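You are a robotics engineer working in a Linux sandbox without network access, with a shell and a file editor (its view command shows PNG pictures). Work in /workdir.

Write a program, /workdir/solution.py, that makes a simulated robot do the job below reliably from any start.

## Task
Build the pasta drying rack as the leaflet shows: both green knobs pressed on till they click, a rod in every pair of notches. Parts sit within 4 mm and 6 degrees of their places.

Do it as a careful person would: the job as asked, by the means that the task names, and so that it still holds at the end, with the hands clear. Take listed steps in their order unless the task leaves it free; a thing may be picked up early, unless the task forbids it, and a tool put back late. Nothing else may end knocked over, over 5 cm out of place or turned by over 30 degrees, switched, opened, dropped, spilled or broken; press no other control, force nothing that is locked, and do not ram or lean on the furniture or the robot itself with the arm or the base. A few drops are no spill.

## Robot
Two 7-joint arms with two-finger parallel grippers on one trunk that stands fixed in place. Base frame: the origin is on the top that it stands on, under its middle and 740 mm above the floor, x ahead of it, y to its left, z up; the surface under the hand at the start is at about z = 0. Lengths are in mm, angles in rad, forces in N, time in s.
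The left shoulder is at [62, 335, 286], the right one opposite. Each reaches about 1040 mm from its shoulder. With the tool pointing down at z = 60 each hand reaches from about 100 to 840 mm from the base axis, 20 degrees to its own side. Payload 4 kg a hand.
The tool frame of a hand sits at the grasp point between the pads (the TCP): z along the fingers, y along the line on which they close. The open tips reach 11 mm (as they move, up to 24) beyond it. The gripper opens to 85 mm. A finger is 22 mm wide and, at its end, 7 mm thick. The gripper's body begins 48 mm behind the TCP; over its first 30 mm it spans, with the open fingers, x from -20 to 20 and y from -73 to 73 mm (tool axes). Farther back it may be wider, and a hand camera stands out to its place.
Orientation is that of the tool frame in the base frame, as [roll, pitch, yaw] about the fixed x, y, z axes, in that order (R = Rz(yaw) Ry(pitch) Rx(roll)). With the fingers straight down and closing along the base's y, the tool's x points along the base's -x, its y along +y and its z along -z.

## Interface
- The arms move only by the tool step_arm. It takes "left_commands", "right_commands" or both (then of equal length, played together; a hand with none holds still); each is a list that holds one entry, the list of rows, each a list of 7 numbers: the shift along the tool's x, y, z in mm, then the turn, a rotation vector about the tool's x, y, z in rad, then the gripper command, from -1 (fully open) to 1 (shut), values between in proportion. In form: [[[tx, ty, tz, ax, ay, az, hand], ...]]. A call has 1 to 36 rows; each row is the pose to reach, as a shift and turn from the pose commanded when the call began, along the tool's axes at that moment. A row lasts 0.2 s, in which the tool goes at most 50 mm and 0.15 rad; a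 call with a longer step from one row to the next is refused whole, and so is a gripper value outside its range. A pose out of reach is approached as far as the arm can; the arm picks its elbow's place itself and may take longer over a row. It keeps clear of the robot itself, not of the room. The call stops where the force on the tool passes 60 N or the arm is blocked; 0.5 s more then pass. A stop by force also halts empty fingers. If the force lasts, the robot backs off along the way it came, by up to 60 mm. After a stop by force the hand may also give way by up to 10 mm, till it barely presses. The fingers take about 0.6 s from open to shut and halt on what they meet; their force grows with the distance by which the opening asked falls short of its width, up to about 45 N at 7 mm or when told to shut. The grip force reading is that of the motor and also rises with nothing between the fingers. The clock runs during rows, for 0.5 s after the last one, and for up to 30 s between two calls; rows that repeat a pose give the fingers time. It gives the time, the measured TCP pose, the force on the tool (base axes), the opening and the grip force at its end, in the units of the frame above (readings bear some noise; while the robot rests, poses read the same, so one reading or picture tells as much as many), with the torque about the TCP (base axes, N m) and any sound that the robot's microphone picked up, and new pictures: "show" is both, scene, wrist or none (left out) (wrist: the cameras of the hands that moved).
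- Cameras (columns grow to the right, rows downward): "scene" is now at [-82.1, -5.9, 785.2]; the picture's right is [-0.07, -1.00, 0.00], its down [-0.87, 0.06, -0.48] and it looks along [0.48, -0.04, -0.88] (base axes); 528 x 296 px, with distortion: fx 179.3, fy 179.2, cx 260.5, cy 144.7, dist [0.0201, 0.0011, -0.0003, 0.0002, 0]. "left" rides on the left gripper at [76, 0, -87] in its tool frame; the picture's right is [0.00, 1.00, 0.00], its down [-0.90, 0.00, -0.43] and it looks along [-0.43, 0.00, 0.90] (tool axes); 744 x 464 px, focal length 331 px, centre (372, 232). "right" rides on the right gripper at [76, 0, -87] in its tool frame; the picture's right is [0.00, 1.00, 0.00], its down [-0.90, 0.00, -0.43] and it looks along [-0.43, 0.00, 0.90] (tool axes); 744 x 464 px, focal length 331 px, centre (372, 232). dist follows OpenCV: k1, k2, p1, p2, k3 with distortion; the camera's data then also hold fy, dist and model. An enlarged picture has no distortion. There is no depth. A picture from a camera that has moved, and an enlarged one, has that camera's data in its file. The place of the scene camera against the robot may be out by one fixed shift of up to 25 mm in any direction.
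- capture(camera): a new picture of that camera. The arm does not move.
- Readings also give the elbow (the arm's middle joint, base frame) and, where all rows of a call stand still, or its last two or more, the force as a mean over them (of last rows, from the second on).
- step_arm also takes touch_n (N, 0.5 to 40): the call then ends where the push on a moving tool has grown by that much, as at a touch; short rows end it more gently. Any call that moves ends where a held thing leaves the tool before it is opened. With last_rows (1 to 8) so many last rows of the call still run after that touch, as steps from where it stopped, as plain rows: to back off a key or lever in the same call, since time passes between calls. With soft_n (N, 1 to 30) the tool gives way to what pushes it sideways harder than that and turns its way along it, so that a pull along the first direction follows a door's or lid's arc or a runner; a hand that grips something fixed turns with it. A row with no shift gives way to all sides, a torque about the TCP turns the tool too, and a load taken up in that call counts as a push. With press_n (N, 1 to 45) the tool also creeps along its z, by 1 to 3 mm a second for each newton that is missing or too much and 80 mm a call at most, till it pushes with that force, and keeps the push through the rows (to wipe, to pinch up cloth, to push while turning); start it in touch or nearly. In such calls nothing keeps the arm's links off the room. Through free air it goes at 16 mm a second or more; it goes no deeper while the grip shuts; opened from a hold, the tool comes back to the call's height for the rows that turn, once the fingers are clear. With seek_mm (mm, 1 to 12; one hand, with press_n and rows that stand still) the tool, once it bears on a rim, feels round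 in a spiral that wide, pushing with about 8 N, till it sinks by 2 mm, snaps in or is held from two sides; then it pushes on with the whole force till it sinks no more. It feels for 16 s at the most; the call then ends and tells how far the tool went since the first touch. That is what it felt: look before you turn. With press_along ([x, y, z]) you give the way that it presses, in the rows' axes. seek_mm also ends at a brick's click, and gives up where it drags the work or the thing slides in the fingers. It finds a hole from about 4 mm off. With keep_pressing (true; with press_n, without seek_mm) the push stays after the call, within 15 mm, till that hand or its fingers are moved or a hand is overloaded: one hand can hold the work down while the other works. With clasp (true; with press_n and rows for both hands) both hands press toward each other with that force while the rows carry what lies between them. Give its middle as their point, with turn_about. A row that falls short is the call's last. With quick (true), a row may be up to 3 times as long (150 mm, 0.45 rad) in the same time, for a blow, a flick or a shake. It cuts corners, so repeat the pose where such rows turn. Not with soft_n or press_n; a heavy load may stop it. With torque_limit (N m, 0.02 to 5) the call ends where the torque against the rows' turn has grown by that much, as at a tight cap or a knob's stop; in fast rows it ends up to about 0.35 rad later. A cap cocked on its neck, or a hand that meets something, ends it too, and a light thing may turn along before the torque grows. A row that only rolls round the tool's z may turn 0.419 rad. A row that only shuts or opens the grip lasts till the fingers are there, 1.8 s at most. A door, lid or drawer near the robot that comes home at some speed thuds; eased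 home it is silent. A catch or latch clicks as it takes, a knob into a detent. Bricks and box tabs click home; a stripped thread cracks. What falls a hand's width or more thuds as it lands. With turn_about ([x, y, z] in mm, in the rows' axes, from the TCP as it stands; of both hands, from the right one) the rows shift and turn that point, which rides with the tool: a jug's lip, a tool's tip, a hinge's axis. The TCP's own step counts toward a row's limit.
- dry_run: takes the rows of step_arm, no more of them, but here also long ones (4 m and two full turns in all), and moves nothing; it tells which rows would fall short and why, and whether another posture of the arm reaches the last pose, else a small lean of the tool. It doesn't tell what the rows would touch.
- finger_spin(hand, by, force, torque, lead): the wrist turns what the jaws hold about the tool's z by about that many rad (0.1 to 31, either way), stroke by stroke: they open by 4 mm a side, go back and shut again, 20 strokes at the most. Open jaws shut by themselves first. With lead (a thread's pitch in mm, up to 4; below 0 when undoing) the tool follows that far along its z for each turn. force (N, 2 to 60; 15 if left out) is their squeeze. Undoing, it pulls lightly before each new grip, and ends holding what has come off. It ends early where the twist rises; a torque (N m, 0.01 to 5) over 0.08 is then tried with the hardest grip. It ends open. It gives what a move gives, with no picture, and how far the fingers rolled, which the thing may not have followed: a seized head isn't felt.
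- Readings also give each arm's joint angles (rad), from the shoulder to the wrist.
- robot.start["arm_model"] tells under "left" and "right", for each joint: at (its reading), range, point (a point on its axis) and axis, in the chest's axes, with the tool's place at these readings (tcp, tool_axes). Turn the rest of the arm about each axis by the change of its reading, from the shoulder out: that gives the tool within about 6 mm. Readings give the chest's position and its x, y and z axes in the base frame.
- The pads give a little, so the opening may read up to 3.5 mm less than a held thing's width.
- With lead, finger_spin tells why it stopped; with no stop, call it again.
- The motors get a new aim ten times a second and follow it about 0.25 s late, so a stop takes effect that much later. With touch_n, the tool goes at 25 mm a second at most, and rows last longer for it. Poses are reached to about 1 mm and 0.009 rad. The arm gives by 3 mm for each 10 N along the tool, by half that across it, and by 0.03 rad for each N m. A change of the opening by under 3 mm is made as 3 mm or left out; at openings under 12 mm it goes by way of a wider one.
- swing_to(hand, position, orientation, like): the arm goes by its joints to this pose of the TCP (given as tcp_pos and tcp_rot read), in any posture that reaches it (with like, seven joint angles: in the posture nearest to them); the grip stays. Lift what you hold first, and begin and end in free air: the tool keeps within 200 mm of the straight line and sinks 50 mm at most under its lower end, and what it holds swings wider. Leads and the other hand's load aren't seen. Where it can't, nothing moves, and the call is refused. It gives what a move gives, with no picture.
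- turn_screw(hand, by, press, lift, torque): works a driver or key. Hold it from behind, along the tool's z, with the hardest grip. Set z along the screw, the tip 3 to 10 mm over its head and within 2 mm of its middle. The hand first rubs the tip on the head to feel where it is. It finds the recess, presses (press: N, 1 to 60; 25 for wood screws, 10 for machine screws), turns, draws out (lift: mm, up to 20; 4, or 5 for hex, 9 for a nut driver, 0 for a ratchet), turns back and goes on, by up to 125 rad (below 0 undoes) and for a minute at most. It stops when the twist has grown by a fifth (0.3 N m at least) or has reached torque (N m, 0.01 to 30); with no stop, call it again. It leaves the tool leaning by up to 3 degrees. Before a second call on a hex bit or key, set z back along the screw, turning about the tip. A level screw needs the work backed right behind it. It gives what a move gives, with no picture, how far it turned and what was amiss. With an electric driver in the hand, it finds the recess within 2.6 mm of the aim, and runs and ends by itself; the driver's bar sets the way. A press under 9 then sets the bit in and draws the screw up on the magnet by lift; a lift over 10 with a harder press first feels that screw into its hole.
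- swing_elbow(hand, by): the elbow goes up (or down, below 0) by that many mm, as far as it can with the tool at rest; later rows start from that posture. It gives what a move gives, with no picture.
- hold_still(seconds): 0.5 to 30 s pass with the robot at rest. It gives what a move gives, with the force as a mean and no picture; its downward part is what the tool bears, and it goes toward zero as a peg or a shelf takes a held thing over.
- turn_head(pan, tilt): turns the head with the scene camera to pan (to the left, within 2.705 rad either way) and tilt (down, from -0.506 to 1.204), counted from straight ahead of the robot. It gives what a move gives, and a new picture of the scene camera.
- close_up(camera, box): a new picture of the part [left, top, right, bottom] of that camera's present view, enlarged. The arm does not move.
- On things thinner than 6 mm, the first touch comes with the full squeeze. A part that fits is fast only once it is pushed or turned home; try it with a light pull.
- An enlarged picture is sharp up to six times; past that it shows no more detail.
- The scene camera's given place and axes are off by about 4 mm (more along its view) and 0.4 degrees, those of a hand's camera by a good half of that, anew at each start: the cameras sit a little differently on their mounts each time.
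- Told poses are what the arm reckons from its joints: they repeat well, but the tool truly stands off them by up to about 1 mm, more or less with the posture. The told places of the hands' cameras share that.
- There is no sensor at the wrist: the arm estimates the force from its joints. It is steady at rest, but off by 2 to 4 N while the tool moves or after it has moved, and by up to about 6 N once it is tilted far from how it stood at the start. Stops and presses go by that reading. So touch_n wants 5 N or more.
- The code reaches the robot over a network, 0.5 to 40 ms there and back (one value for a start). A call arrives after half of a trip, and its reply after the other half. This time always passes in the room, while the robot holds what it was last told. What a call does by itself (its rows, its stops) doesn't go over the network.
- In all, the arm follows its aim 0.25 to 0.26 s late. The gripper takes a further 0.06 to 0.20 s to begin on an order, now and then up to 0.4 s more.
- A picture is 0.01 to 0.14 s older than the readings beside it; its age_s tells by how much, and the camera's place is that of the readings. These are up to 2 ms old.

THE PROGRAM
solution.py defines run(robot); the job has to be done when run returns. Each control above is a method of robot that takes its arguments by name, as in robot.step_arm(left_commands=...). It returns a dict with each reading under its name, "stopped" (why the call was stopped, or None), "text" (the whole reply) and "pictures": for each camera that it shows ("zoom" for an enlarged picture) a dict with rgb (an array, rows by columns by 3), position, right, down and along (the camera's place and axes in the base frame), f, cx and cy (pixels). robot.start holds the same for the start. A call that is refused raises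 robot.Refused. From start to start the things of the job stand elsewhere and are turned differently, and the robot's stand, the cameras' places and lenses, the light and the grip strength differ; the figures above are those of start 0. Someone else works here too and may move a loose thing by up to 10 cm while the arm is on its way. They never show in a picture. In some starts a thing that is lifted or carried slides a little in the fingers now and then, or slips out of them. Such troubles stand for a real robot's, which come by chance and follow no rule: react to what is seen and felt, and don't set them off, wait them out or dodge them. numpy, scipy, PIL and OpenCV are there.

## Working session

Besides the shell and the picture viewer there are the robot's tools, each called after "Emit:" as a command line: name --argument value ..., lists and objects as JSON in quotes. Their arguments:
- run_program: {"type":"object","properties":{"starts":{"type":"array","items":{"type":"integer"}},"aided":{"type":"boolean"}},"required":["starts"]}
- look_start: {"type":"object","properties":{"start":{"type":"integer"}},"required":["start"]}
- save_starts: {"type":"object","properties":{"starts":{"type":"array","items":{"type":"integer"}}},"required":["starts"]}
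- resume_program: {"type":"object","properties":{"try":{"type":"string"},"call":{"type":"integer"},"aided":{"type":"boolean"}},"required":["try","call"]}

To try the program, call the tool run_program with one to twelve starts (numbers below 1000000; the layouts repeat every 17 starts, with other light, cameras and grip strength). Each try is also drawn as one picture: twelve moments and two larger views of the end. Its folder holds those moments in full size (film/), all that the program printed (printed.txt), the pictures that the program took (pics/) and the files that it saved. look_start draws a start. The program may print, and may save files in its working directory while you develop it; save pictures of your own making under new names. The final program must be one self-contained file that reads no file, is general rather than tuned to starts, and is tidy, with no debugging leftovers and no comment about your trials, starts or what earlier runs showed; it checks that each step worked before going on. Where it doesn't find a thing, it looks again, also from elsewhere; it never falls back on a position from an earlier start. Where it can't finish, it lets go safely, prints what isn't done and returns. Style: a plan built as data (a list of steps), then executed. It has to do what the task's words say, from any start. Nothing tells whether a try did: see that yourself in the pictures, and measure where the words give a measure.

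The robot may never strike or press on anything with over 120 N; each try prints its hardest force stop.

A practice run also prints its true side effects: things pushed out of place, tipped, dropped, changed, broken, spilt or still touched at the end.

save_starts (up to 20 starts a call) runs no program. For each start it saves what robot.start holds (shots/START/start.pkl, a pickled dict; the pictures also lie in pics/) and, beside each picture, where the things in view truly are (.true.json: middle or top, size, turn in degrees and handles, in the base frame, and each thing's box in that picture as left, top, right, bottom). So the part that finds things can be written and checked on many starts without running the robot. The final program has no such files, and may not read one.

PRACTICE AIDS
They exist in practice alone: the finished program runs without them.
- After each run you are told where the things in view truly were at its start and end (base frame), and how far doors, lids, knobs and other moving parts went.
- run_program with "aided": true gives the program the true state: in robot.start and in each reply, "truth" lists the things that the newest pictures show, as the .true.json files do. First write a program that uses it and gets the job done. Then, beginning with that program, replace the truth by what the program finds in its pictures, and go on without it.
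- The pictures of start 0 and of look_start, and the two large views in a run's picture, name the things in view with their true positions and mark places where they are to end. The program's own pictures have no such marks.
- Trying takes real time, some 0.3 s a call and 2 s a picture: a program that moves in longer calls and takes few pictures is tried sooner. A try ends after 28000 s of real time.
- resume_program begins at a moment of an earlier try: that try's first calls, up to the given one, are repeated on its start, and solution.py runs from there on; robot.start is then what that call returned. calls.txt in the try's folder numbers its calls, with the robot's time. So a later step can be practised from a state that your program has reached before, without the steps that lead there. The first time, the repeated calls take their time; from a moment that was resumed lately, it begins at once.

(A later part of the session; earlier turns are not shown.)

```bash
cd /workdir && cat src/a_geometry.py src/b_shapes.py src/c_kinematics.py
```

```text
"""Builds the pasta drying rack.

PLAN lists the leaflet's steps. The hand cameras survey the table and find each part by fitting its
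shape to the pictures. For each step a hand takes a part, measures how it sits in the fingers and
where its seat is, lowers it by touch, and looks whether it is in place; the knobs are pressed till
they click. After a setback the hands back off, everything is surveyed anew, and the plan goes on.
"""
import itertools
from contextlib import suppress
from dataclasses import dataclass, field, replace

import cv2
import numpy as np
from scipy.ndimage import map_coordinates
from scipy.sparse.csgraph import dijkstra
from scipy.spatial import ConvexHull
from scipy.spatial.distance import cdist
from scipy.spatial.transform import Rotation

# ----------------------------------------------------------------------------
# Poses (4 x 4 matrices; mm and rad)
# ----------------------------------------------------------------------------

HANDS = ("left", "right")
X, Y, Z = np.eye(3)


def pose(position=(0, 0, 0), turn=(0, 0, 0)):
    """A pose from a position and a rotation vector or rotation matrix."""
    out = np.eye(4)
    turn = np.asarray(turn, float)
    out[:3, :3] = turn if turn.ndim == 2 else cv2.Rodrigues(turn)[0]
    out[:3, 3] = position
    return out


def shift(x=0.0, y=0.0, z=0.0):
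    return pose((x, y, z))


def spin(axis, angle):
    return pose(turn=axis * angle)


def inverse(a):
    return pose(-a[:3, :3].T @ a[:3, 3], a[:3, :3].T)


def apply(a, points):
    return np.asarray(points, float) @ a[:3, :3].T + a[:3, 3]


def turn_of(a):
    return Rotation.from_matrix(a[:3, :3]).as_rotvec()


def yaw_of(a):
    return float(np.arctan2(a[1, 0], a[0, 0]))


def gap(a, b):
    """The distance and the angle between two poses."""
    d = inverse(a) @ b
    return float(np.linalg.norm(d[:3, 3])), float(np.linalg.norm(turn_of(d)))


def blend(a, b, share):
    d = inverse(a) @ b
    return a @ pose(d[:3, 3] * share, turn_of(d) * share)


def unit(v):
    v = np.asarray(v, float)
    return v / np.maximum(np.linalg.norm(v, axis=-1, keepdims=True), 1e-9)


def wrap(angle):
    return (angle + np.pi) % (2 * np.pi) - np.pi


def frame_along(origin, axis):
    """A frame with its x along the axis and its y level."""
    return shift(*origin) @ spin(Z, np.arctan2(axis[1], axis[0])) @ spin(Y, -np.arctan2(axis[2], np.hypot(*axis[:2])))


TOOL_DOWN = pose(turn=np.diag([-1.0, 1.0, -1.0]))


def tool_down(position, heading, lean=0.0):
    """The tool pointing down, its camera toward the heading, the fingers leaning toward the camera's side."""
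    return shift(*position) @ spin(Z, heading + np.pi) @ TOOL_DOWN @ spin(Y, lean)


class Trouble(Exception):
    """Something did not go as planned."""
# ----------------------------------------------------------------------------
# The kit: sizes of the parts and their shapes
# ----------------------------------------------------------------------------

SLAB_TOP, SOCKET_TOP, POST_SPAN = 22.0, 52.0, 105.0
SHOULDER, TENON_TOP, PIN_TOP = 200.0, 225.5, 249.3
ARM_HEIGHT, NOTCH_FLOOR, BAR_HEIGHT, KNOB_HEIGHT = 26.0, 16.0, 12.0, 26.0
NOTCHES = (-110.0, -75.0, -40.0, 40.0, 75.0, 110.0)
ROD_RADIUS, BOARD_TOP = 6.0, 8.0
KNOB_TILT = 1.42  # of a knob that lies on its side


def corners_of(low, high):
    return np.array(list(itertools.product(*zip(low, high))), float)


def box_distance(points, low, high):
    x, y, z = (np.abs(points - (low + high) / 2) - (high - low) / 2).T
    outside = np.sqrt(np.maximum(x, 0) ** 2 + np.maximum(y, 0) ** 2 + np.maximum(z, 0) ** 2)
    return outside + np.minimum(np.maximum(np.maximum(x, y), z), 0)


class Shape:
    """A thing in its own frame: convex pieces, and the sharp edges by which it is recognised."""

    def __init__(self, colour=None):
        self.colour = colour
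        self.hulls = []
        self.planes = []
        self.boxes = np.zeros((0, 2, 3))
        self.edges = np.zeros((0, 2, 3))
        self.rounds = []
        self.parts = [self]

    def joined(self, other):
        """A shape of two materials."""
        both = Shape()
        both.parts, both.boxes = [self, other], np.r_[self.boxes, other.boxes]
        both.hulls, both.planes = self.hulls + other.hulls, self.planes + other.planes
        return both

    def piece(self, vertices):
        vertices = np.asarray(vertices, float)
        self.hulls.append(vertices)
        self.planes.append(np.unique(np.round(ConvexHull(vertices).equations, 4), axis=0))
        self.boxes = np.r_[self.boxes, [[vertices.min(axis=0), vertices.max(axis=0)]]]
        return self

    def loop(self, points):
        points = np.asarray(points, float)
        self.edges = np.r_[self.edges, np.stack([points, np.roll(points, -1, axis=0)], axis=1)]
        return self

    def line(self, start, end):
        self.edges = np.r_[self.edges, [[start, end]]]
        return self

    def block(self, low, high, edges=True):
        corners = corners_of(low, high)
        for i, j in itertools.combinations(range(8), 2):
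            if edges and i ^ j in (1, 2, 4):
                self.line(corners[i], corners[j])
        return self.piece(corners)

    def square(self, x, z, side, y=0.0):
        return self.loop([(x + a * side / 2, y + b * side / 2, z) for a, b in ((1, 1), (-1, 1), (-1, -1), (1, -1))])

    def circle(self, x, z, radius):
        return self.loop(self._rings([(radius, z)], 16) + [x, 0, 0])

    def lathe(self, profile, frame=np.eye(4)):
        """A convex piece turned about the frame's z, from (radius, height) pairs."""
        self.rounds.append(apply(frame, self._rings(profile, 48)))
        return self.piece(apply(frame, self._rings(profile, 20)))

    def slab(self, low, high, radius):
        """A block with rounded edges, of whose outline only the upper edges count: its sides lie in shadow."""
        bulge = radius * unit([v for v in itertools.product((-1, -0.41, 0, 0.41, 1), repeat=3) if np.abs(v).max() == 1])
        surface = (corners_of(np.add(low, radius), np.subtract(high, radius))[:, None] + bulge).reshape(-1, 3)
        self.rounds.append(surface[surface[:, 2] > high[2] - 1.01 * radius])
        self.piece(corners_of(low, high))
        self.planes[-1] = np.array([[*n, 0.15 - (surface @ n).max()] for n in unit(
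            [v for v in itertools.product((-1, 0, 1), repeat=3) if any(v)])])
        return self

    @staticmethod
    def _rings(profile, count):
        angles = np.arange(count) * 2 * np.pi / count
        return np.array([(r * np.cos(a), r * np.sin(a), z) for r, z in profile for a in angles])

    @property
    def bounds(self):
        return self.boxes[:, 0].min(axis=0), self.boxes[:, 1].max(axis=0)

    def blocks(self, starts, end, grow=0.0):
        """Whether the segments from the starts to the end pass through the shape, grown by that much."""
        hit = np.zeros(len(starts), bool)
        for planes in self.planes:
            near = starts @ planes[:, :3].T + planes[:, 3] - grow
            far = planes[:, :3] @ end + planes[:, 3] - grow
            with np.errstate(divide="ignore", invalid="ignore"):
                share = near / (near - far)
            enter = np.where(near > 0, np.where(far < 0, share, 2.0), 0.0).max(axis=1)
            leave = np.where((near <= 0) & (far > 0), share, 1.0).min(axis=1)
            hit |= enter < leave
        return hit

    def distance(self, points):
        """The signed distance from the points to the boxes round the pieces."""
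        distance = box_distance(points, *self.bounds)
        near = np.flatnonzero(distance < 90)
        if len(self.boxes) > 1 and len(near):
            distance[near] = np.min([box_distance(points[near], *box) for box in self.boxes], axis=0)
        return distance


def base_shape():
    sockets = Shape("brass")
    for x in (-POST_SPAN, POST_SPAN):
        for side in (-1, 1):
            sockets.block((x + side * 12.7, -16, SLAB_TOP), (x + side * 16, 16, SOCKET_TOP), edges=False)
            sockets.block((x - 16, side * 12.7, SLAB_TOP), (x + 16, side * 16, SOCKET_TOP), edges=False)
            for other in (-1, 1):
                sockets.line((x + side * 16, other * 16, SLAB_TOP), (x + side * 16, other * 16, SOCKET_TOP))
        for z, side in ((SOCKET_TOP, 32.1), (SOCKET_TOP, 25.6), (SLAB_TOP, 32.1)):
            sockets.square(x, z, side)
    return Shape("marble").slab((-135, -65, 0), (135, 65, SLAB_TOP), 2.5).joined(sockets)


def post_shape():
    wood = Shape("walnut").block((-12, -12, 1.5), (12, 12, SHOULDER)).block((-6, -6, SHOULDER), (6, 6, TENON_TOP - 1.5))
    for half, z, narrow_z in ((12, 1.5, 0), (6, TENON_TOP - 1.5, TENON_TOP)):
        wood.piece(np.r_[corners_of((-half, -half, z), (half, half, z)),
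                         corners_of((1.5 - half, 1.5 - half, narrow_z), (half - 1.5, half - 1.5, narrow_z))])
        wood.square(0, narrow_z, 2 * half - 3)
    pin = Shape("brass").lathe([(4, TENON_TOP), (4, PIN_TOP - 0.8), (3.2, PIN_TOP)])
    return wood.joined(pin.circle(0, PIN_TOP - 0.8, 4).circle(0, PIN_TOP, 3.2))


def arm_shape():
    shape = Shape("walnut").block((-128, -11, 0), (128, 11, NOTCH_FLOOR), edges=False)
    profile = [(-128, 0), (-128, ARM_HEIGHT)]
    for x in NOTCHES:
        flank = [(7.9, ARM_HEIGHT), (6.4, ARM_HEIGHT - 2.2), (6.4, NOTCH_FLOOR)]
        profile += [(x - dx, z) for dx, z in flank] + [(x + dx, z) for dx, z in flank[::-1]]
    profile += [(128, ARM_HEIGHT), (128, 0)]
    for y in (-11, 11):
        shape.loop([(x, y, z) for x, z in profile])
    for x, z in profile:
        if z != ARM_HEIGHT - 2.2:
            shape.line((x, -11, z), (x, 11, z))
    for tooth in [profile[:5]] + [profile[k:k + 6] for k in range(5, 35, 6)] + [profile[-5:]]:
        shape.piece([(x, y, z) for x, z in tooth for y in (-11, 11)])
    return shape.square(0, ARM_HEIGHT, 13.2).square(0, 0, 13.2)


def bar_shape():
    shape = Shape("walnut").block((-120, -11, 0), (120, 11, BAR_HEIGHT))
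    for x, z in itertools.product((-POST_SPAN, POST_SPAN), (0, BAR_HEIGHT)):
        shape.circle(x, z, 4.75)
    return shape


def knob_shape():
    head = [(8.5 + 4 * np.cos(a), middle + side * 4 * np.sin(a))
            for middle, side in ((17, -1), (KNOB_HEIGHT - 4, 1)) for a in np.linspace(0, np.pi / 2, 5)]
    return Shape("green").lathe([(8.5, 0), (9, 0.5), (9, 13)]).lathe(head).circle(0, 0, 4.3)


def rod_shape():
    return Shape("beech").lathe([(5, -135), (ROD_RADIUS, -134), (ROD_RADIUS, 134), (5, 135)], spin(Y, np.pi / 2))


def fingertip(width):
    """How far the finger tips reach beyond the TCP at this opening."""
    return 24.0 + 57.15 * (np.sqrt(1 - (width / 114.3 - 0.103) ** 2) - 0.9947)


def gripper_shape(width):
    """The fingers and the palm in the tool frame, as far as they can hide things from the camera."""
    shape, half, tip = Shape(), width / 2, fingertip(width)
    for side in (-1, 1):
        outlines = [
            (11, [(half, tip), (half + 7, tip), (half + 7, tip - 38), (half, tip - 38)]),
            (8, [(half + 7, tip - 6), (half + 14, tip - 6), (half + 14, tip - 46), (half + 7, tip - 46)]),
            (15, [(half + 8, tip - 40), (half + 32, tip - 43), (73, -72), (45, -85)]),
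            (20, [(half, tip - 39), (half + 14, tip - 44), (22, -85), (6, -85)]),
        ]
        for depth, outline in outlines:
            shape.piece([(x, side * y, z) for y, z in outline for x in (-depth, depth)])
    return shape.block((-20, -24, -90), (20, 24, -48), edges=False)


SHAPES = {"base": base_shape(), "post": post_shape(), "arm": arm_shape(), "bar": bar_shape(),
          "knob": knob_shape(), "rod": rod_shape(),
          "leaflet": Shape("marble").block((-210, 0, -2), (210, 305, 0)),
          "holder": Shape().block((-19, -19, 0), (19, 19, 18)),
          "unseen": Shape().block((170, -1000, 0), (1000, 1000, 275)),
          "wall": Shape().block((690, -1500, 0), (1500, 1500, 1500))}


@dataclass(eq=False)
class Thing:
    """A thing and where it is believed to be."""
    kind: str
    pose: np.ndarray

    @property
    def shape(self):
        return SHAPES[self.kind]

    @property
    def middle(self):
        return apply(self.pose, np.mean(self.shape.bounds, axis=0))

    @property
    def axis(self):
        """The direction of its greatest length."""
        return self.pose[:3, np.ptp(self.shape.bounds, axis=0).argmax()]

    @property
    def is_long(self):
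        return np.ptp(self.shape.bounds, axis=0).max() > 100

    @property
    def is_lying(self):
        return self.is_long and abs(self.axis[2]) < 0.7

    @property
    def heading(self):
        return float(np.arctan2(self.axis[1], self.axis[0]))

    @property
    def bottom(self):
        return apply(self.pose, np.concatenate(self.shape.hulls))[:, 2].min()
# ----------------------------------------------------------------------------
# Arm kinematics
# ----------------------------------------------------------------------------

UPPER_ARM, FOREARM, WRIST_TO_TCP = 420.8, 314.4, 309.5


class Kinematics:
    """Forward and inverse kinematics of one arm, for many postures at once."""

    def __init__(self, model, chest):
        self.at = np.array(model["at"], float)
        self.low, self.high = np.array(model["range"], float).T
        self.points = apply(chest, model["point"])
        self.axes = unit(np.array(model["axis"]) @ chest[:3, :3].T)
        tool_axes = Rotation.from_matrix(np.array(model["tool_axes"]).T).as_matrix()
        self.tool = chest @ pose(model["tcp"], tool_axes)
        self.cross = np.array([np.cross(np.eye(3), axis) for axis in self.axes])
        _, points, axes = self.forward(np.zeros((1, 7)))
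        self.shoulder = np.r_[points[0, 0, :2], points[0, 1, 2]]
        self.sign = np.sign(axes[0].sum(axis=1))

    def forward(self, joints):
        """The tool poses and each joint's point and axis."""
        count = len(joints)
        turn, move = np.tile(np.eye(3), (count, 1, 1)), np.zeros((count, 3))
        points, axes = np.empty((count, 7, 3)), np.empty((count, 7, 3))
        for j, cross in enumerate(self.cross):
            points[:, j] = turn @ self.points[j] + move
            axes[:, j] = turn @ self.axes[j]
            angle = (joints[:, j] - self.at[j])[:, None, None]
            turn = turn @ (np.eye(3) + np.sin(angle) * cross + (1 - np.cos(angle)) * (cross @ cross))
            move = points[:, j] - turn @ self.points[j]
        tools = np.tile(np.eye(4), (count, 1, 1))
        tools[:, :3, :3] = turn @ self.tool[:3, :3]
        tools[:, :3, 3] = turn @ self.tool[:3, 3] + move
        return tools, points, axes

    def polish(self, targets, joints, rounds=6):
        """The nearest postures that reach the targets, and whether they do."""
        joints = np.array(joints, float)
        for index in range(rounds + 1):
            tools, points, axes = self.forward(joints)
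            twist = Rotation.from_matrix(targets[:, :3, :3] @ tools[:, :3, :3].transpose(0, 2, 1))
            error = np.c_[(targets[:, :3, 3] - tools[:, :3, 3]) / 300, twist.as_rotvec()]
            if index == rounds:
                return joints, np.linalg.norm(error, axis=1) < 0.003
            jac = np.concatenate([np.cross(axes, tools[:, None, :3, 3] - points) / 300, axes], axis=2)
            step = jac @ np.linalg.solve(jac.transpose(0, 2, 1) @ jac + 3e-4 * np.eye(6), error[..., None])
            joints += np.clip(step[..., 0], -0.35, 0.35)

    def guess(self, targets, swivel):
        """Elbow-up postures of the idealised arm, the elbow swung by swivel about the shoulder-wrist line."""
        reach = targets[:, :3, 3] - WRIST_TO_TCP * targets[:, :3, 2] - self.shoulder
        length = np.linalg.norm(reach, axis=1, keepdims=True)
        along = reach / length
        up = unit(Z - along * along[:, 2:])
        swivel = np.reshape(swivel, (-1, 1))
        out = np.cos(swivel) * up + np.sin(swivel) * np.cross(along, up)
        cosine = np.clip((UPPER_ARM**2 + length**2 - FOREARM**2) / (2 * UPPER_ARM * length), -1, 0.9999)
        upper = cosine * along + np.sqrt(1 - cosine**2) * out
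        fore = unit(reach - UPPER_ARM * upper)
        hinge = unit(np.cross(upper, fore))
        first = Rotation.from_matrix(np.stack([np.cross(hinge, upper), hinge, upper], axis=2))
        second = np.stack([np.cross(hinge, fore), hinge, fore], axis=1)
        last = second @ targets[:, :3, :3] @ np.diag([-1.0, -1.0, 1.0])
        bend = np.arccos(np.clip((upper * fore).sum(axis=1), -1, 1))
        return np.c_[self._ball(first.as_matrix(), True), bend, self._ball(last, False)] * self.sign

    @staticmethod
    def _ball(turn, untwisted_link):
        """z-y-z angles of a shoulder or wrist, on the branch that keeps the arm's links untwisted."""
        angles = np.c_[np.arctan2(turn[:, 1, 2], turn[:, 0, 2]), np.arccos(np.clip(turn[:, 2, 2], -1, 1)),
                       np.arctan2(turn[:, 2, 1], -turn[:, 2, 0])]
        flip = np.abs(angles[:, 2 if untwisted_link else 0]) > 2.2
        angles[flip] = angles[flip] * [1, -1, 1] + [np.pi, 0, np.pi]
        return wrap(angles)

    def between(self, start, end, distance, angle):
        """Postures on the line between two postures, so many mm and rad of the tool apart at most."""
        tools = self.forward(np.linspace(start, end, 9))[0]
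        steps = np.array([gap(a, b) for a, b in zip(tools, tools[1:])]) / [distance, angle]
        return np.linspace(start, end, int(8 * steps.max()) + 2)

    def slack(self, joints):
        """How far each posture is from its nearest joint limit or from the stretched arm."""
        room = np.minimum(joints - self.low, self.high - joints)
        room[:, 3] = np.minimum(room[:, 3] * 1.5, joints[:, 3] - 0.35)
        return room.min(axis=1)

    def solve(self, targets, swivel):
        """Postures for the targets, and their slack (negative where there is none)."""
        joints, reached = self.polish(targets, self.guess(targets, swivel), rounds=4)
        return joints, np.where(reached, self.slack(joints), -1.0)
```

```bash
cd /workdir && cat src/d_vision.py
```

```text
# ----------------------------------------------------------------------------
# Pictures, colours and the fitting of shapes to pictures
# ----------------------------------------------------------------------------

CAMERA_MOUNT = pose((76, 0, -87), np.array([[0, -0.902, -0.4317], [1, 0, 0], [0, -0.4317, 0.902]]))
SPACING = 4.0


def ramp(values, low, high):
    return np.clip((values - low) / (high - low), 0, 1)


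def tints(rgb):
    """Redness, yellowness and brightness, on a log scale."""
    log = np.log(np.asarray(rgb, np.float32) + 4)
    return np.stack([log[..., 0] - log[..., 1], log[..., 1] - log[..., 2], log.mean(axis=-1)], axis=-1)


def table_tint(rgb):
    """The tint of the bare table top, which is the commonest bright, yellowish colour in view."""
    values = tints(cv2.GaussianBlur(rgb[:300], (0, 0), 1.5)[::3, ::3]).reshape(-1, 3)
    values = values[values[:, 2] > np.percentile(values[:, 2], 40)]
    centre = np.array([0.16, 0.27, np.median(values[:, 2])])
    for radius in (0.16, 0.12, 0.09, 0.07):
        near = np.linalg.norm(values[:, :2] - centre[:2], axis=1) < radius
        if near.sum() > 50:
            centre = np.median(values[near], axis=0)
    return centre


def likeness(colour, tint):
    """How much tints, taken relative to the table's, look like a material (0 to 1)."""
    red, yellow, light = np.moveaxis(tint, -1, 0)
    if colour == "walnut":
        return ramp(red - 0.6 * np.maximum(yellow, 0), 0.0, 0.09) * ramp(-light, 0.15, 0.4) * ramp(-yellow, -0.35, -0.2)
    if colour == "green":
        return ramp(-red, 0.24, 0.4) * ramp(yellow, -0.2, -0.05)
    if colour == "brass":
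        return ramp(yellow - np.maximum(red, 0), 0.22, 0.42) * ramp(red, -0.25, -0.12)
    if colour == "marble":
        return ramp(-yellow, 0.05, 0.12) * ramp(light, -0.3, -0.05)
    if colour == "beech":
        return ramp(yellow + red, 0.05, 0.17) * ramp(yellow - 0.7 * red, -0.02, 0.05) * ramp(-yellow, -0.6, -0.45)
    return ramp(-np.hypot(red, yellow), -0.14, -0.08) * ramp(light, -0.6, -0.4)


@dataclass(eq=False)
class Camera:
    """A hand camera: the table's tint in its pictures, and how it sits off its told pose."""
    table: np.ndarray
    correction: np.ndarray = field(default_factory=lambda: np.eye(4))


class View:
    """A picture of a hand camera, with the camera's and the tool's pose in the base frame."""

    def __init__(self, picture, width, source):
        axes = np.array([picture["right"], picture["down"], picture["along"]], float).T
        self.told = pose(picture["position"], Rotation.from_matrix(axes).as_matrix())
        self.tool = self.told @ inverse(CAMERA_MOUNT)
        self.source = source
        self.focal = float(picture["f"])
        self.coarseness = np.sqrt(self.focal / 331)
        self.centre = np.array([picture["cx"], picture["cy"]], float) - 0.5
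        self.image = cv2.GaussianBlur(np.asarray(picture["rgb"], np.float32), (0, 0), 0.7)
        self.size = np.array(self.image.shape[1::-1])
        self.gripper = gripper_shape(width)
        DEBUG('view', self, width)
        self.load = []
        self.table = np.r_[source.table[:2], table_brightness(picture["rgb"], source.table)]

    @property
    def camera(self):
        return self.told @ self.source.correction

    def project(self, points):
        return project(self, apply(inverse(self.camera), points))

    def depth(self, points):
        return apply(inverse(self.camera), points)[..., 2]

    def inside(self, pixels, margin=3):
        return ((pixels >= margin) & (pixels <= self.size - 1 - margin)).all(axis=-1)

    def sample(self, pixels):
        grid = np.asarray(pixels, np.float32)
        return cv2.remap(self.image, grid[..., 0], grid[..., 1], cv2.INTER_LINEAR, borderMode=cv2.BORDER_REPLICATE)

    def like(self, colour, rgb=None):
        return likeness(colour, tints(self.image if rgb is None else rgb) - self.table)

    def sees(self, points, others=()):
        """Whether the points are in the picture and hidden neither by the fingers nor by other things."""
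        seen = self.inside(self.project(points)) & (self.depth(points) > 20)
        for shape, place, grow in [(self.gripper, self.tool, 1.2)] + [(o.shape, o.pose, 0.3) for o in [*self.load, *others]]:
            if seen.any():
                back = inverse(place)
                seen[seen] = ~shape.blocks(apply(back, points[seen]), apply(back, self.camera[:3, 3]), grow)
        return seen

    def unhidden(self, things=()):
        """A mask of the picture that leaves out the fingers and the things."""
        mask = np.ones(self.image.shape[:2], np.uint8)
        for shape, place in [(self.gripper, self.tool)] + [(thing.shape, thing.pose) for thing in [*self.load, *things]]:
            for corners in (apply(place, hull) for hull in shape.hulls):
                if self.depth(corners).min() > 5:
                    cv2.fillConvexPoly(mask, cv2.convexHull(np.int32(self.project(corners))), 0)
        return cv2.erode(mask, np.ones((5, 5), np.uint8))


def project(view, local):
    return view.centre + view.focal * local[..., :2] / np.maximum(local[..., 2:], 1.0)


@dataclass
class Trace:
    """Points on the visible edges of one material in one view, and the picture's edges near each."""
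    view: View
    colour: str
    points: np.ndarray
    pixels: np.ndarray
    normals: np.ndarray
    outline: np.ndarray
    scale: np.ndarray
    offsets: np.ndarray = None
    strengths: np.ndarray = None


def trace(view, shape, place, others=()):
    """Where the shape's edges should appear, a Trace for each material. On an outline the normals point outward."""
    to_camera = inverse(view.camera) @ place
    back = inverse(to_camera)
    tracks = []
    for part in shape.parts:
        edges = [part.edges]
        for vertices in part.rounds:
            hull = cv2.convexHull(np.float32(project(view, apply(to_camera, vertices))), returnPoints=False)[:, 0]
            edges.append(np.stack([vertices[hull], vertices[np.roll(hull, -1)]], axis=1))
        edges = np.concatenate(edges)
        counts = np.maximum(np.linalg.norm(edges[:, 1] - edges[:, 0], axis=1) / 0.4, 1).astype(int)
        which = np.repeat(np.arange(len(edges)), counts)
        step = ((edges[:, 1] - edges[:, 0]) / counts[:, None])[which]
        points = edges[which, 0] + step * (np.arange(len(which)) - (np.cumsum(counts) - counts)[which] + 0.5)[:, None]
        local = apply(to_camera, points)
        pixels = project(view, local)
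        along = project(view, apply(to_camera, points + step)) - pixels
        run = np.cumsum(np.minimum(np.linalg.norm(along, axis=1), 50)) // (SPACING * view.coarseness)
        keep = np.flatnonzero((np.diff(run, prepend=0) > 0) & view.inside(pixels) & (local[:, 2] > 20))
        keep = keep[~shape.blocks(points[keep], back[:3, 3], -0.15)]
        keep = keep[view.sees(apply(place, points[keep]), others)]
        if len(keep) < 3:
            continue
        pixels, scale = pixels[keep], view.focal / local[keep, 2]
        normals = unit(along[keep] @ [[0, 1], [-1, 0]])
        covered = []
        for side in (-1, 1):
            probe = pixels + side * normals * np.maximum(1.0, 0.4 * scale)[:, None]
            rays = np.c_[(probe - view.centre) / view.focal, np.ones(len(probe))] * 3000
            covered.append(part.blocks(apply(back, rays), back[:3, 3]))
        normals[covered[1] & ~covered[0]] *= -1
        outline = covered[0] != covered[1]
        shown = outline | (which[keep] < len(part.edges))
        if shown.any():
            tracks.append(Trace(view, part.colour, *(a[shown] for a in (points[keep], pixels, normals, outline, scale))))
    return tracks


def match(track, reach):
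    """Notes the strongest edges of the picture within reach (mm) across each traced point."""
    view = track.view
    span = np.clip(reach * track.scale, 2.5, 50.0)[:, None]
    offsets = np.arange(-np.ceil(span.max()) - 2, np.ceil(span.max()) + 2.1, 0.5)
    grid = track.pixels[:, None] + offsets[None, :, None] * track.normals[:, None]
    sideways = (track.normals @ [[0, 1], [-1, 0]])[:, None] * view.coarseness
    profile = sum(view.sample(grid + k * sideways) for k in (-1.2, 0, 1.2)) / 3
    slope = np.linalg.norm(profile[:, 5:-3] - profile[:, 3:-5], axis=2)
    contrast = slope / (np.linalg.norm(profile[:, 4:-4], axis=2) + 40)
    like = view.like(track.colour, profile)
    border = np.maximum(like[:, :-8] - like[:, 8:], -0.3)
    offsets = offsets[4:-4]
    before, after = np.roll(slope, 1, axis=1), np.roll(slope, -1, axis=1)
    peak = (slope >= before) & (slope > after) & (np.abs(offsets) < span) & view.inside(grid[:, 4:-4], 1)
    strength = peak * ramp(contrast, 0.012, 0.06) * (1 + np.minimum(contrast, 0.3)) * np.where(
        track.outline[:, None], 0.3 + 0.7 * border, 0.35)
    fine = np.clip(0.5 * (before - after) / np.minimum(before - 2 * slope + after, -1e-6), -1, 1)
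    best = np.argsort(-strength, axis=1)[:, :5]
    track.offsets = np.take_along_axis(offsets + 0.5 * fine, best, axis=1)
    track.strengths = np.take_along_axis(strength, best, axis=1)
    return track


def settle(tracks, frames_of, values, sigma, reach, starts=1):
    """The values (prior: zero, within sigma) that best lay the tracks on the pictures' edges.

    frames_of(values) gives each track's camera-from-shape pose. The search is begun at so many
    starts, spread over the reach, so that it isn't caught by a neighbouring parallel edge.
    """
    def across(guess):
        return np.concatenate([((project(t.view, apply(frame, t.points)) - t.pixels) * t.normals).sum(axis=1)
                               for t, frame in zip(tracks, frames_of(guess))])

    jac = np.stack([(across(values + step) - across(values - step)) / 0.002 for step in np.diag(sigma * 0.001)], axis=1)
    offsets, strengths, scale = (np.concatenate([getattr(t, name) for t in tracks]).astype(np.float32)
                                 for name in ("offsets", "strengths", "scale"))
    offsets -= across(values)[:, None]
    noise = np.concatenate([np.full(len(t.points), 0.45 * t.view.coarseness) for t in tracks])
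    share = np.concatenate([np.full(len(t.points), (1 + len(t.points) / 30) ** -0.5) for t in tracks])
    outer = (jac[:, :, None] * jac[:, None]).reshape(len(jac), -1)
    eye, here = np.eye(len(values)), values / sigma
    modes = np.linalg.eigh(jac.T @ jac)[1]
    extent = np.minimum(1.0, 0.6 * reach / np.percentile(np.abs(jac @ modes) / scale[:, None] + 1e-9, 98, axis=0))
    changes = (np.random.default_rng(0).normal(size=(starts, len(values))) * extent) @ modes.T
    changes[0] = 0
    for factor in (0.45, 0.3, 0.2, 0.13, 0.08, 0.05, 0.05):
        width = np.maximum(factor * reach * scale, 1.3 * noise).astype(np.float32)
        miss = offsets - (changes @ jac.T).astype(np.float32)[..., None]
        pull = strengths / (1 + (miss / width[:, None]) ** 2) ** 2
        nearest = pull.argmax(axis=2)
        pull = pull.max(axis=2) * share
        weight = pull / noise**2
        normal = (weight @ outer).reshape(-1, *eye.shape) + eye
        wanted = offsets[np.arange(len(offsets)), nearest]
        changes = np.linalg.solve(normal, ((weight * wanted) @ jac - here)[..., None])[..., 0]
    best = np.argmax(pull.sum(axis=1) - 0.5 * ((here + changes) ** 2).sum(axis=1))
    return values + changes[best] * sigma


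def search_rounds(reach):
    """The reach (mm) and the number of starts of each round of a fit."""
    rounds = []
    while reach > 1.6:
        rounds.append((reach, 60))
        reach /= 2.2
    return rounds + [(1.5, 12), (0.8, 1)]


@dataclass
class Fit:
    """A fitted pose. found, missed: mm of its edges that the pictures show and lack. length: of its outline alone.
    support: the share of the outline that is found. fill: how much the colour inside is the part's own.
    """
    pose: np.ndarray
    found: float = 0.0
    missed: float = 0.0
    length: float = 0.0
    support: float = 0.0
    fill: float = 0.0

    @property
    def evidence(self):
        return self.found - 0.8 * self.missed

    @property
    def good(self):
        return self.length > 20 and self.support + 0.3 * self.fill > 0.84

    def is_off_colour(self, least):
        """Whether the fill is under the least. A long outline that is all but complete makes up for that."""
        return self.fill < least and not (self.length > 100 and self.support > 0.93)


def fit(shape, start, views, sigma, reach, others=(), frame=None):
    """Fits the shape's pose to the views. sigma: how far it may shift and turn in the frame (default: at its middle)."""
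    if frame is None:
        frame = start @ shift(*np.mean(shape.bounds, axis=0))
    values, sigma, inner = np.zeros(6), np.asarray(sigma, float), inverse(frame) @ start

    def placed(guess):
        return frame @ pose(guess[:3], guess[3:]) @ inner

    for width, starts in search_rounds(reach):
        tracks = [match(t, width) for view in views for t in trace(view, shape, placed(values), others)]
        if not tracks:
            return Fit(start)
        backs = [inverse(t.view.camera) for t in tracks]
        values = settle(tracks, lambda guess: np.array(backs) @ placed(guess), values, sigma, width, starts)
    return judge(shape, placed(values), views, others)


def judge(shape, place, views, others=()):
    """How well the views bear out that the shape is at this place."""
    columns = []
    for track in [match(t, 0.8) for view in views for t in trace(view, shape, place, others)]:
        near = np.abs(track.offsets) < np.maximum(1.1, 0.6 * track.scale)[:, None]
        inward = track.pixels - track.normals * np.maximum(2.0, 1.2 * track.scale)[:, None]
        columns.append(np.c_[(near & (track.strengths > 0.08)).any(axis=1), track.outline,
                             SPACING * track.view.coarseness / track.scale,
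                             track.view.like(track.colour, track.view.sample(inward[None]))[0]])
    if not columns or not np.concatenate(columns)[:, 1].any():
        return Fit(place)
    hits, outline, lengths, fills = np.concatenate(columns).T
    outline = outline > 0
    return Fit(place, lengths @ hits, lengths @ (1 - hits), lengths[outline].sum(), hits[outline].mean(), fills[outline].mean())


def table_brightness(rgb, table):
    """The table's brightness in this picture, whose exposure is its own."""
    values = tints(cv2.GaussianBlur(rgb, (0, 0), 1.5)[::4, ::4]).reshape(-1, 3)
    bare = (np.linalg.norm(values[:, :2] - table[:2], axis=1) < 0.07) & (values[:, 2] > table[2] - 0.6)
    return float(np.median(values[bare, 2])) if bare.mean() > 0.03 else table[2]


def exposure_step(view, zoomed, box):
    """How much brighter an enlarged picture is than the part of the view that it shows."""
    left, top, right, bottom = np.round(box).astype(int)
    return float(tints(zoomed.image[::4, ::4])[..., 2].mean() - tints(view.image[top:bottom, left:right])[..., 2].mean())


def calibrate(cameras, views, base, others):
    """Corrects the cameras' poses, and the base's, so that all views agree on the base."""
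    sigma = np.r_[5, 5, 0.3, 0.001, 0.001, 0.03, np.tile([2, 2, 2.5, 0.004, 0.004, 0.004], len(cameras))]
    level = shift(*base.pose[:2, 3]) @ spin(Z, yaw_of(base.pose))
    values = np.r_[np.zeros(6), np.ravel([[*c.correction[:3, 3], *turn_of(c.correction)] for c in cameras])]

    def poses(guess):
        change, *corrections = (pose(six[:3], six[3:]) for six in guess.reshape(-1, 6))
        return level @ change, dict(zip(cameras, corrections))

    def frames_of(guess):
        place, corrections = poses(guess)
        return [inverse(t.view.told @ corrections[t.view.source]) @ place for t in tracks]

    places = [fit(base.shape, level, [view], [5, 5, 3, 0.003, 0.003, 0.02], 9, others).pose for view in views]
    for reach, width in ((1.2, 12), (1.2, 4), (1.5, 1.5), (0.8, 0.8)):
        tracks = [match(t, reach) for view, place in zip(views, places) for t in trace(view, base.shape, place, others)]
        values = settle(tracks, frames_of, values, sigma, width)
        base.pose, corrections = poses(values)
        places = places if width > 4 else [base.pose] * len(views)
        for camera in cameras:
            camera.correction = corrections[camera]
```

```bash
cd /workdir && cat src/e_search.py src/f_hand.py
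```

```text
# ----------------------------------------------------------------------------
# Finding things anywhere on the table
# ----------------------------------------------------------------------------

CELL = 2.5
TABLE_AREA = np.array([(-80.0, -780.0), (660.0, 780.0)])
QUARTER = np.pi / 2
RACK_TOP = SLAB_TOP + SHOULDER + ARM_HEIGHT
LOW_FLOORS = {"base": [0], "post": [5], "arm": [5], "bar": [5], "knob": [4], "rod": [20, 4]}
HIGH_FLOORS = {"post": [24], "arm": [24, RACK_TOP], "bar": [24, RACK_TOP], "knob": [24, RACK_TOP + 6], "rod": [34, RACK_TOP - 5]}


@dataclass(eq=False)
class Rest:
    """One way for a thing to lie, how likely it is, and the turns about the vertical that its footprint leaves open."""
    kind: str
    turn: np.ndarray
    odds: float = 1.0
    headings: tuple = (0.0,)

    def placed(self, x, y, floor, heading):
        """The thing's pose with its middle over the point and its lowest point on the floor."""
        shape = SHAPES[self.kind]
        middle = apply(self.turn, np.mean(shape.parts[0].bounds, axis=0))
        bottom = apply(self.turn, np.concatenate(shape.hulls))[:, 2].min()
        return shift(x, y, floor) @ spin(Z, heading) @ shift(-middle[0], -middle[1], -bottom) @ self.turn

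    @property
    def size(self):
        return np.ptp(apply(self.turn, np.concatenate(SHAPES[self.kind].parts[0].hulls)), axis=0)


BOTH_WAYS = (0.0, np.pi)
RESTS = [Rest("base", np.eye(4)),
         Rest("post", np.eye(4), 1.0, (0.0, 0.52, 1.05)),
         Rest("post", spin(Y, QUARTER), 0.75, BOTH_WAYS),
         Rest("arm", np.eye(4)),
         Rest("arm", spin(X, QUARTER), 0.75, BOTH_WAYS),
         Rest("arm", spin(X, np.pi), 0.75),
         Rest("arm", spin(Y, QUARTER), 0.5, tuple(np.arange(12) * np.pi / 6)),
         Rest("bar", np.eye(4)),
         Rest("bar", spin(X, QUARTER), 0.6),
         Rest("knob", np.eye(4)),
         Rest("knob", spin(Y, KNOB_TILT), 0.9, tuple(np.arange(10) * np.pi / 5)),
         Rest("knob", spin(X, np.pi), 0.8),
         Rest("rod", np.eye(4))]


class Overview:
    """Pictures of an area, laid together as if seen from straight above.

    The known things are left out, all but the base, on which a part may lie.
    """

    def __init__(self, views, known=(), area=TABLE_AREA):
        self.views, self.known, self.origin = views, known, area[0]
        self.size = tuple(((area[1] - area[0]) / CELL).astype(int))
        self.open = [view.unhidden([thing for thing in known if thing.kind != "base"]) for view in views]
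        self.votes = {}

    def slice(self, colour, height):
        """From -1 to 1 for each cell: whether the pictures show this colour where it would be at this height."""
        if colour not in self.votes:
            self.votes[colour] = [np.dstack([(2 * view.like(colour) - 1) * mask, mask]).astype(np.float32)
                                  for view, mask in zip(self.views, self.open)]
        total = 0
        for view, votes in zip(self.views, self.votes[colour]):
            plane = inverse(view.camera)[:3] @ np.array([[CELL, 0, self.origin[0]], [0, CELL, self.origin[1]], [0, 0, height], [0, 0, 1]])
            lens = np.array([[view.focal, 0, view.centre[0]], [0, view.focal, view.centre[1]], [0, 0, 1]])
            total = total + cv2.warpPerspective(votes, lens @ plane, self.size, flags=cv2.INTER_LINEAR | cv2.WARP_INVERSE_MAP)
        return total[..., 0] / (total[..., 1] + 0.3)

    def patches(self, colour, heights, length, width, count):
        """The likeliest places (x, y, heading) of patches of this colour and size that stand out from their surroundings."""
        votes = np.mean([self.slice(colour, height) for height in heights], axis=0)
        reach = int(np.hypot(length, width) / 2 / CELL) + 7
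        dy, dx = np.mgrid[-reach:reach + 1, -reach:reach + 1] * CELL
        headings = np.arange(0, np.pi, 0.05 if length > 2 * width else 4)
        scores = []
        for heading in headings:
            along, across = dx * np.cos(heading) + dy * np.sin(heading), dy * np.cos(heading) - dx * np.sin(heading)
            outside = np.maximum(np.abs(along) - length / 2, np.abs(across) - width / 2)
            inner, ring = ramp(-outside, 0, CELL), (outside > 4) & (outside < 12)
            kernel = inner / inner.sum() - 0.5 * ring / ring.sum()
            scores.append(cv2.filter2D(votes, -1, kernel.astype(np.float32), borderType=cv2.BORDER_CONSTANT))
        best, heading = np.max(scores, axis=0), headings[np.argmax(scores, axis=0)]
        found = []
        while len(found) < count and best.max() > 0.25:
            row, column = np.unravel_index(best.argmax(), best.shape)
            found.append((*(self.origin + CELL * np.array([column, row])), heading[row, column]))
            blank = ((float(column), float(row)), (1.3 * length / CELL, (width + 22) / CELL), float(np.degrees(heading[row, column])))
            cv2.fillConvexPoly(best, cv2.boxPoints(blank).astype(np.int32), 0)
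        return found

    def sticks(self, colour, length, count):
        """The likeliest middles and directions of sticks of this colour and length that lean or hang."""
        corner, cell = np.r_[self.origin, 0], np.array([CELL, CELL, 8])
        volume = np.dstack([self.slice(colour, height).T for height in np.arange(40) * cell[2]])
        solid = corner + cell * np.argwhere(volume > 0.5)
        solid = solid[solid[:, 2] > 35]
        if not len(solid):
            return []
        ends = solid[np.random.default_rng(0).integers(len(solid), size=(2, 100000))]
        ends = ends[:, np.abs(np.linalg.norm(ends[1] - ends[0], axis=1) / length - 0.65) < 0.3]
        middles, axes = ends.mean(axis=0), unit(ends[1] - ends[0])
        lines = middles[:, None] + axes[:, None] * np.linspace(-0.45, 0.45, 15)[:, None] * length

        def votes(points):
            return map_coordinates(volume, np.moveaxis((points - corner) / cell, -1, 0), order=1, cval=-1).mean(axis=1)

        aside = 22 * unit(np.cross(axes, Z))[:, None]
        scores = votes(lines) - 0.25 * (votes(lines + aside) + votes(lines - aside))
        found = []
        while len(found) < count and scores.max(initial=0) > 0.5:
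            best = scores.argmax()
            found.append((middles[best], axes[best]))
            scores[np.linalg.norm(np.cross(middles - middles[best], axes[best]), axis=1) < 20] = 0
        return found


def best_views(views, shape, place, others=(), count=4):
    """The views that show most of the shape."""
    worth = [sum(len(t.points) for t in trace(view, shape, place, others)) for view in views]
    return [views[k] for k in np.argsort(worth)[::-1][:count] if worth[k] > 10]


def same_thing(a, b):
    """Whether two things of one material take up much the same room."""
    if a.shape.parts[0].colour != b.shape.parts[0].colour:
        return False
    near = cdist(*(apply(thing.pose, part_spheres(thing.shape)[:, :3]) * [1, 1, 0.5] for thing in (a, b))) < 17
    return max(near.any(axis=0).mean(), near.any(axis=1).mean()) > 0.5


def strongest(fits):
    return max(fits, key=lambda result: result.evidence)


def fit_sliding(thing, views, sigma, reach, others=(), frame=None, span=0):
    """Fits a thing and, if it is long, tries it up to span along its length too: little but its ends shows such a move."""
    result = fit(thing.shape, thing.pose, views, sigma, reach, others, frame)
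    if not thing.is_long or not span:
        return result
    axis = Thing(thing.kind, result.pose).axis
    slid = strongest(judge(thing.shape, shift(*axis * distance) @ result.pose, views, others)
                     for distance in np.arange(-span, span + 1, 6) if distance)
    slid = fit(thing.shape, slid.pose, views, sigma, 5, others, frame)
    return strongest([result, slid]) if slid.missed < result.missed - 5 else result


def fit_resting(thing, views, others, span=0):
    """Fits a thing that stands or lies on something, keeping it level but for the slope of a long one."""
    frame = shift(*thing.middle) @ spin(Z, thing.heading)
    sigma = [6, 6, 2.5, 0.002, 0.03, 0.08] if thing.is_lying else [6, 6, 2.5, 0.002, 0.002, 0.3]
    return fit_sliding(thing, views, sigma, 9, others, frame, span)


def fit_leaning(thing, views, others, reach):
    """Fits a long thing that may be tilted and rolled, as where it leans on something."""
    return fit_sliding(thing, views, [6, 6, 6, 0.05, 0.06, 0.06], reach, others, frame_along(thing.middle, thing.axis), 48)


def is_notched(rod, views, others):
    """Whether what looks like a rod is light and dark by turns, as are the strips that the rods lie on."""
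    points, steps = apply(rod.pose, np.outer(np.linspace(-120, 120, 61), X)), [0.0]
    for view in views:
        seen = view.sees(points, others)
        steps += list(np.diff(tints(view.sample(view.project(points)[None]))[0, seen, 2]))
    return np.median(np.abs(steps)) > 0.04


@dataclass
class Sighting:
    """A fit of a kind of thing, and how likely it is to lie like that."""
    kind: str
    odds: float
    fit: Fit


def resting(overview, wanted, floors, odds=1.0):
    """Sightings of each wanted kind, in each way it can lie, wherever there is a patch of its colour and size."""
    for rest in (rest for rest in RESTS if rest.kind in wanted):
        shape, (length, width, height) = SHAPES[rest.kind], rest.size
        for floor in floors[rest.kind]:
            heights = floor + height * np.array([0.25, 0.5, 0.75] if height > 50 else [0.6])
            for x, y, heading in overview.patches(shape.parts[0].colour, heights, length, width, wanted[rest.kind] + 3):
                starts = [Thing(rest.kind, rest.placed(x, y, floor, heading + turn)) for turn in rest.headings]
                views = best_views(overview.views, shape, starts[0].pose, overview.known)
                for start in starts if views else ():
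                    yield Sighting(rest.kind, odds * rest.odds, fit_resting(start, views, overview.known))


def leaning(overview, wanted, odds):
    """Sightings of each long kind that is wanted, wherever there is a slanting stick of its colour and length."""
    for kind in wanted:
        shape, rests = SHAPES[kind], [rest for rest in RESTS if rest.kind == kind and rest.size[0] > 100]
        for middle, axis in overview.sticks(shape.parts[0].colour, rests[0].size[0], wanted[kind] + 1) if rests else ():
            for rest, turn in ((rest, turn) for rest in rests for turn in rest.headings):
                start = Thing(kind, frame_along(middle, axis) @ rest.placed(0, 0, -rest.size[2] / 2, turn))
                views = best_views(overview.views, shape, start.pose, overview.known)
                yield Sighting(kind, odds * rest.odds, fit_leaning(start, views, overview.known, 9))


def likeliest(sightings, wanted, overview, doubted, least):
    """The things, so many of each kind at most, with the best support over the least. Each doubt of a place counts against it."""
    merit = {}
    for sighting in sorted(sightings, key=lambda sighting: -sighting.odds * sighting.fit.evidence):
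        thing, result = Thing(sighting.kind, sighting.fit.pose), sighting.fit
        if result.support < least or result.is_off_colour(0.3) or any(same_thing(thing, other) for other in [*overview.known, *merit]):
            continue
        if thing.kind != "rod" or not is_notched(thing, overview.views, overview.known):
            merit[thing] = result.support + 0.5 * sighting.odds - 0.3 * sum(same_thing(thing, other) for other in doubted)
            DEBUG('sight', thing, result, merit[thing])
    ranked = sorted(merit, key=merit.get, reverse=True)
    return [thing for kind, count in wanted.items() for thing in [t for t in ranked if t.kind == kind][:count]]


def find_leaflet(views):
    """The leaflet, which leans back from a long white strip on the table; None if it isn't seen."""
    shape, fits = SHAPES["leaflet"], [Fit(None)]
    for x, y, heading in Overview(views).patches("marble", [3], 420, 14, 4):
        away = heading + (np.pi if x * np.sin(heading) - y * np.cos(heading) > 0 else 0)
        foot = shift(x, y) @ spin(Z, away) @ shift(y=-6)
        fits.append(fit(shape, foot @ spin(X, np.pi / 3), views, [15, 8, 1, 0.02, 0.002, 0.04], 14, frame=foot))
    best = strongest(fits)
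    DEBUG('fit', 'leaflet', best)
    return Thing("leaflet", best.pose) if best.support > 0.4 else None


def first_base(cameras, views):
    """The base, with the cameras calibrated on it; None if it isn't seen."""
    before = [camera.correction for camera in cameras]
    for sighting in sorted(resting(Overview(views), {"base": 1}, LOW_FLOORS), key=lambda sighting: -sighting.fit.evidence)[:2]:
        base = Thing("base", sighting.fit.pose)
        calibrate(cameras, views, base, ())
        verdict = judge(base.shape, base.pose, views)
        DEBUG('fit', 'base', verdict)
        if verdict.support > 0.6:
            return base
        for camera, correction in zip(cameras, before):
            camera.correction = correction
    return None
# ----------------------------------------------------------------------------
# One arm with its gripper and camera
# ----------------------------------------------------------------------------

FULL_OPENING = 85.0
GIVE = 0.3  # mm that the arm yields for each newton
SLIPPED = "the part has slipped out"


class Hand:
    """Moves one arm in base-frame poses and takes pictures with its camera."""

    def __init__(self, robot, name, readings):
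        self.robot, self.name, self.readings = robot, name, readings
        chest = pose(readings["chest position"], np.array(readings["chest axes"], float).T)
        self.arm = Kinematics(readings["arm_model"][name], chest)
        self.side = np.sign(self.arm.shoulder[1])
        self.aim = self.pose
        self.opening = min(self.width, FULL_OPENING)
        self.camera = Camera(table_tint(readings["pictures"][name]["rgb"]))
        self.held, self.grasp, self.grip = None, None, None
        self.clicked = False

    @property
    def pose(self):
        turn = Rotation.from_euler("xyz", self.readings[self.name + "_tcp_rot"]).as_matrix()
        return pose(self.readings[self.name + "_tcp_pos"], turn)

    @property
    def joints(self):
        return np.array(self.readings[self.name + "_joint angles"], float)

    @property
    def width(self):
        return float(self.readings[self.name + "_width"])

    @property
    def force(self):
        return np.array(self.readings[self.name + "_force"], float)

    @property
    def has_lost_hold(self):
        return self.held is not None and self.width < 4

    def call(self, control, **arguments):
        try:
            return getattr(self.robot, control)(**arguments)
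        except self.robot.Refused as refusal:
            raise Trouble(f"{control} was refused") from refusal

    def note(self, reply, aim=None):
        """Keeps the readings of a reply; returns why the call stopped, if it did."""
        self.readings.update({key: value for key, value in reply.items() if key != "pictures"})
        self.clicked |= any(line.startswith("heard") and ("snap" in line or "click" in line) for line in reply["text"].splitlines())
        DEBUG('reply', self, reply)
        if aim is not None:
            distance, angle = gap(aim, self.pose)
            self.aim = self.pose if reply["stopped"] or distance > 2.5 or angle > 0.02 else aim
        return reply["stopped"]

    def is_at(self, target):
        distance, angle = gap(target, self.pose)
        return distance < 4 and angle < 0.03

    def row(self, target):
        change = inverse(self.aim) @ target
        return [*change[:3, 3].tolist(), *turn_of(change).tolist(), 1 - 2 * self.opening / FULL_OPENING]

    def play(self, rows, aim, **options):
        return self.note(self.call("step_arm", **{self.name + "_commands": [rows]}, **options), aim)

    def follow(self, poses, **options):
        """Moves through the poses, a row for each; returns why it stopped, if it did."""
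        poses = list(poses)
        while poses:
            rows, last = [], self.aim
            while poses and len(rows) < 34 and gap(self.aim, last)[1] < 2.6:
                distance, angle = gap(last, poses[0])
                share = 1 / max(distance / 48, angle / 0.145, 1)
                last = poses.pop(0) if share == 1 else blend(last, poses[0], share)
                rows.append(self.row(last))
            stopped = self.play(rows, last, **options)
            if stopped or not self.is_at(last):
                return stopped
        return None

    def go(self, target, speed=40.0, rest=0, **options):
        """A straight move, at speed mm a row; returns why it stopped, if it did."""
        distance, angle = gap(self.aim, target)
        count = int(max(distance / speed, angle / 0.12)) + 1
        return self.follow([blend(self.aim, target, k / count) for k in range(1, count + 1)] + [target] * rest, **options)

    def move(self, target, speed=40.0, rest=0):
        """A straight move that has to get there."""
        for _ in range(2):
            if self.go(target, speed, rest):
                break
            if self.is_at(target):
                return
        raise Trouble(SLIPPED if self.has_lost_hold else "a move fell short")

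    def swing(self, target, joints):
        """A move by the joints, into the posture nearest to the given one."""
        angles = Rotation.from_matrix(target[:3, :3]).as_euler("xyz")
        reply = self.call("swing_to", hand=self.name, position=target[:3, 3].tolist(), orientation=angles.tolist(), like=joints.tolist())
        if self.note(reply, target):
            raise Trouble("a move was stopped")

    def can_reach(self, targets):
        """The posture in which the arm, going on from its present one, reaches the last target; None if it can't."""
        joints = self.joints[None]
        for target in targets:
            joints, reached = self.arm.polish(target[None], joints, rounds=8)
            if not reached[0] or self.arm.slack(joints)[0] < 0.05:
                return None
        return joints[0]

    def set_opening(self, opening):
        self.opening = opening
        return self.go(self.aim, rest=2)

    def press(self, force):
        """Creeps down till it pushes with this force, then eases off."""
        self.play([self.row(self.aim)] * 8, None, press_n=force, press_along=(-self.aim[2, :3]).tolist())
        self.aim = self.pose
        self.go(shift(z=GIVE * max(self.force[2] - 4, 0)) @ self.aim)
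        self.aim = self.pose

    def wait(self, seconds=0.5):
        self.note(self.call("hold_still", seconds=seconds))

    def look(self):
        """A picture taken at rest."""
        self.wait()
        return View(self.call("capture", camera=self.name)["pictures"][self.name], self.width, self.camera)

    def zoom(self, view, points, margin=8.0):
        """An enlarged picture of these points, with a margin in mm; None if they are out of the picture."""
        points = np.atleast_2d(points)
        pixels = view.project(points)
        if not view.inside(pixels.mean(axis=0), -10):
            return None
        pad = margin * view.focal / view.depth(points).min()
        share = np.clip(((np.ptp(pixels, axis=0) + 2 * pad) / view.size).max(), 1 / 5, 0.8)
        half = view.size * share / 2
        centre = np.clip((pixels.min(axis=0) + pixels.max(axis=0)) / 2, half, view.size - half)
        box = np.r_[centre - half, centre + half]
        zoomed = View(self.call("close_up", camera=self.name, box=box.tolist())["pictures"]["zoom"], self.width, self.camera)
        zoomed.table = view.table + [0, 0, exposure_step(view, zoomed, box)]
        return zoomed
```

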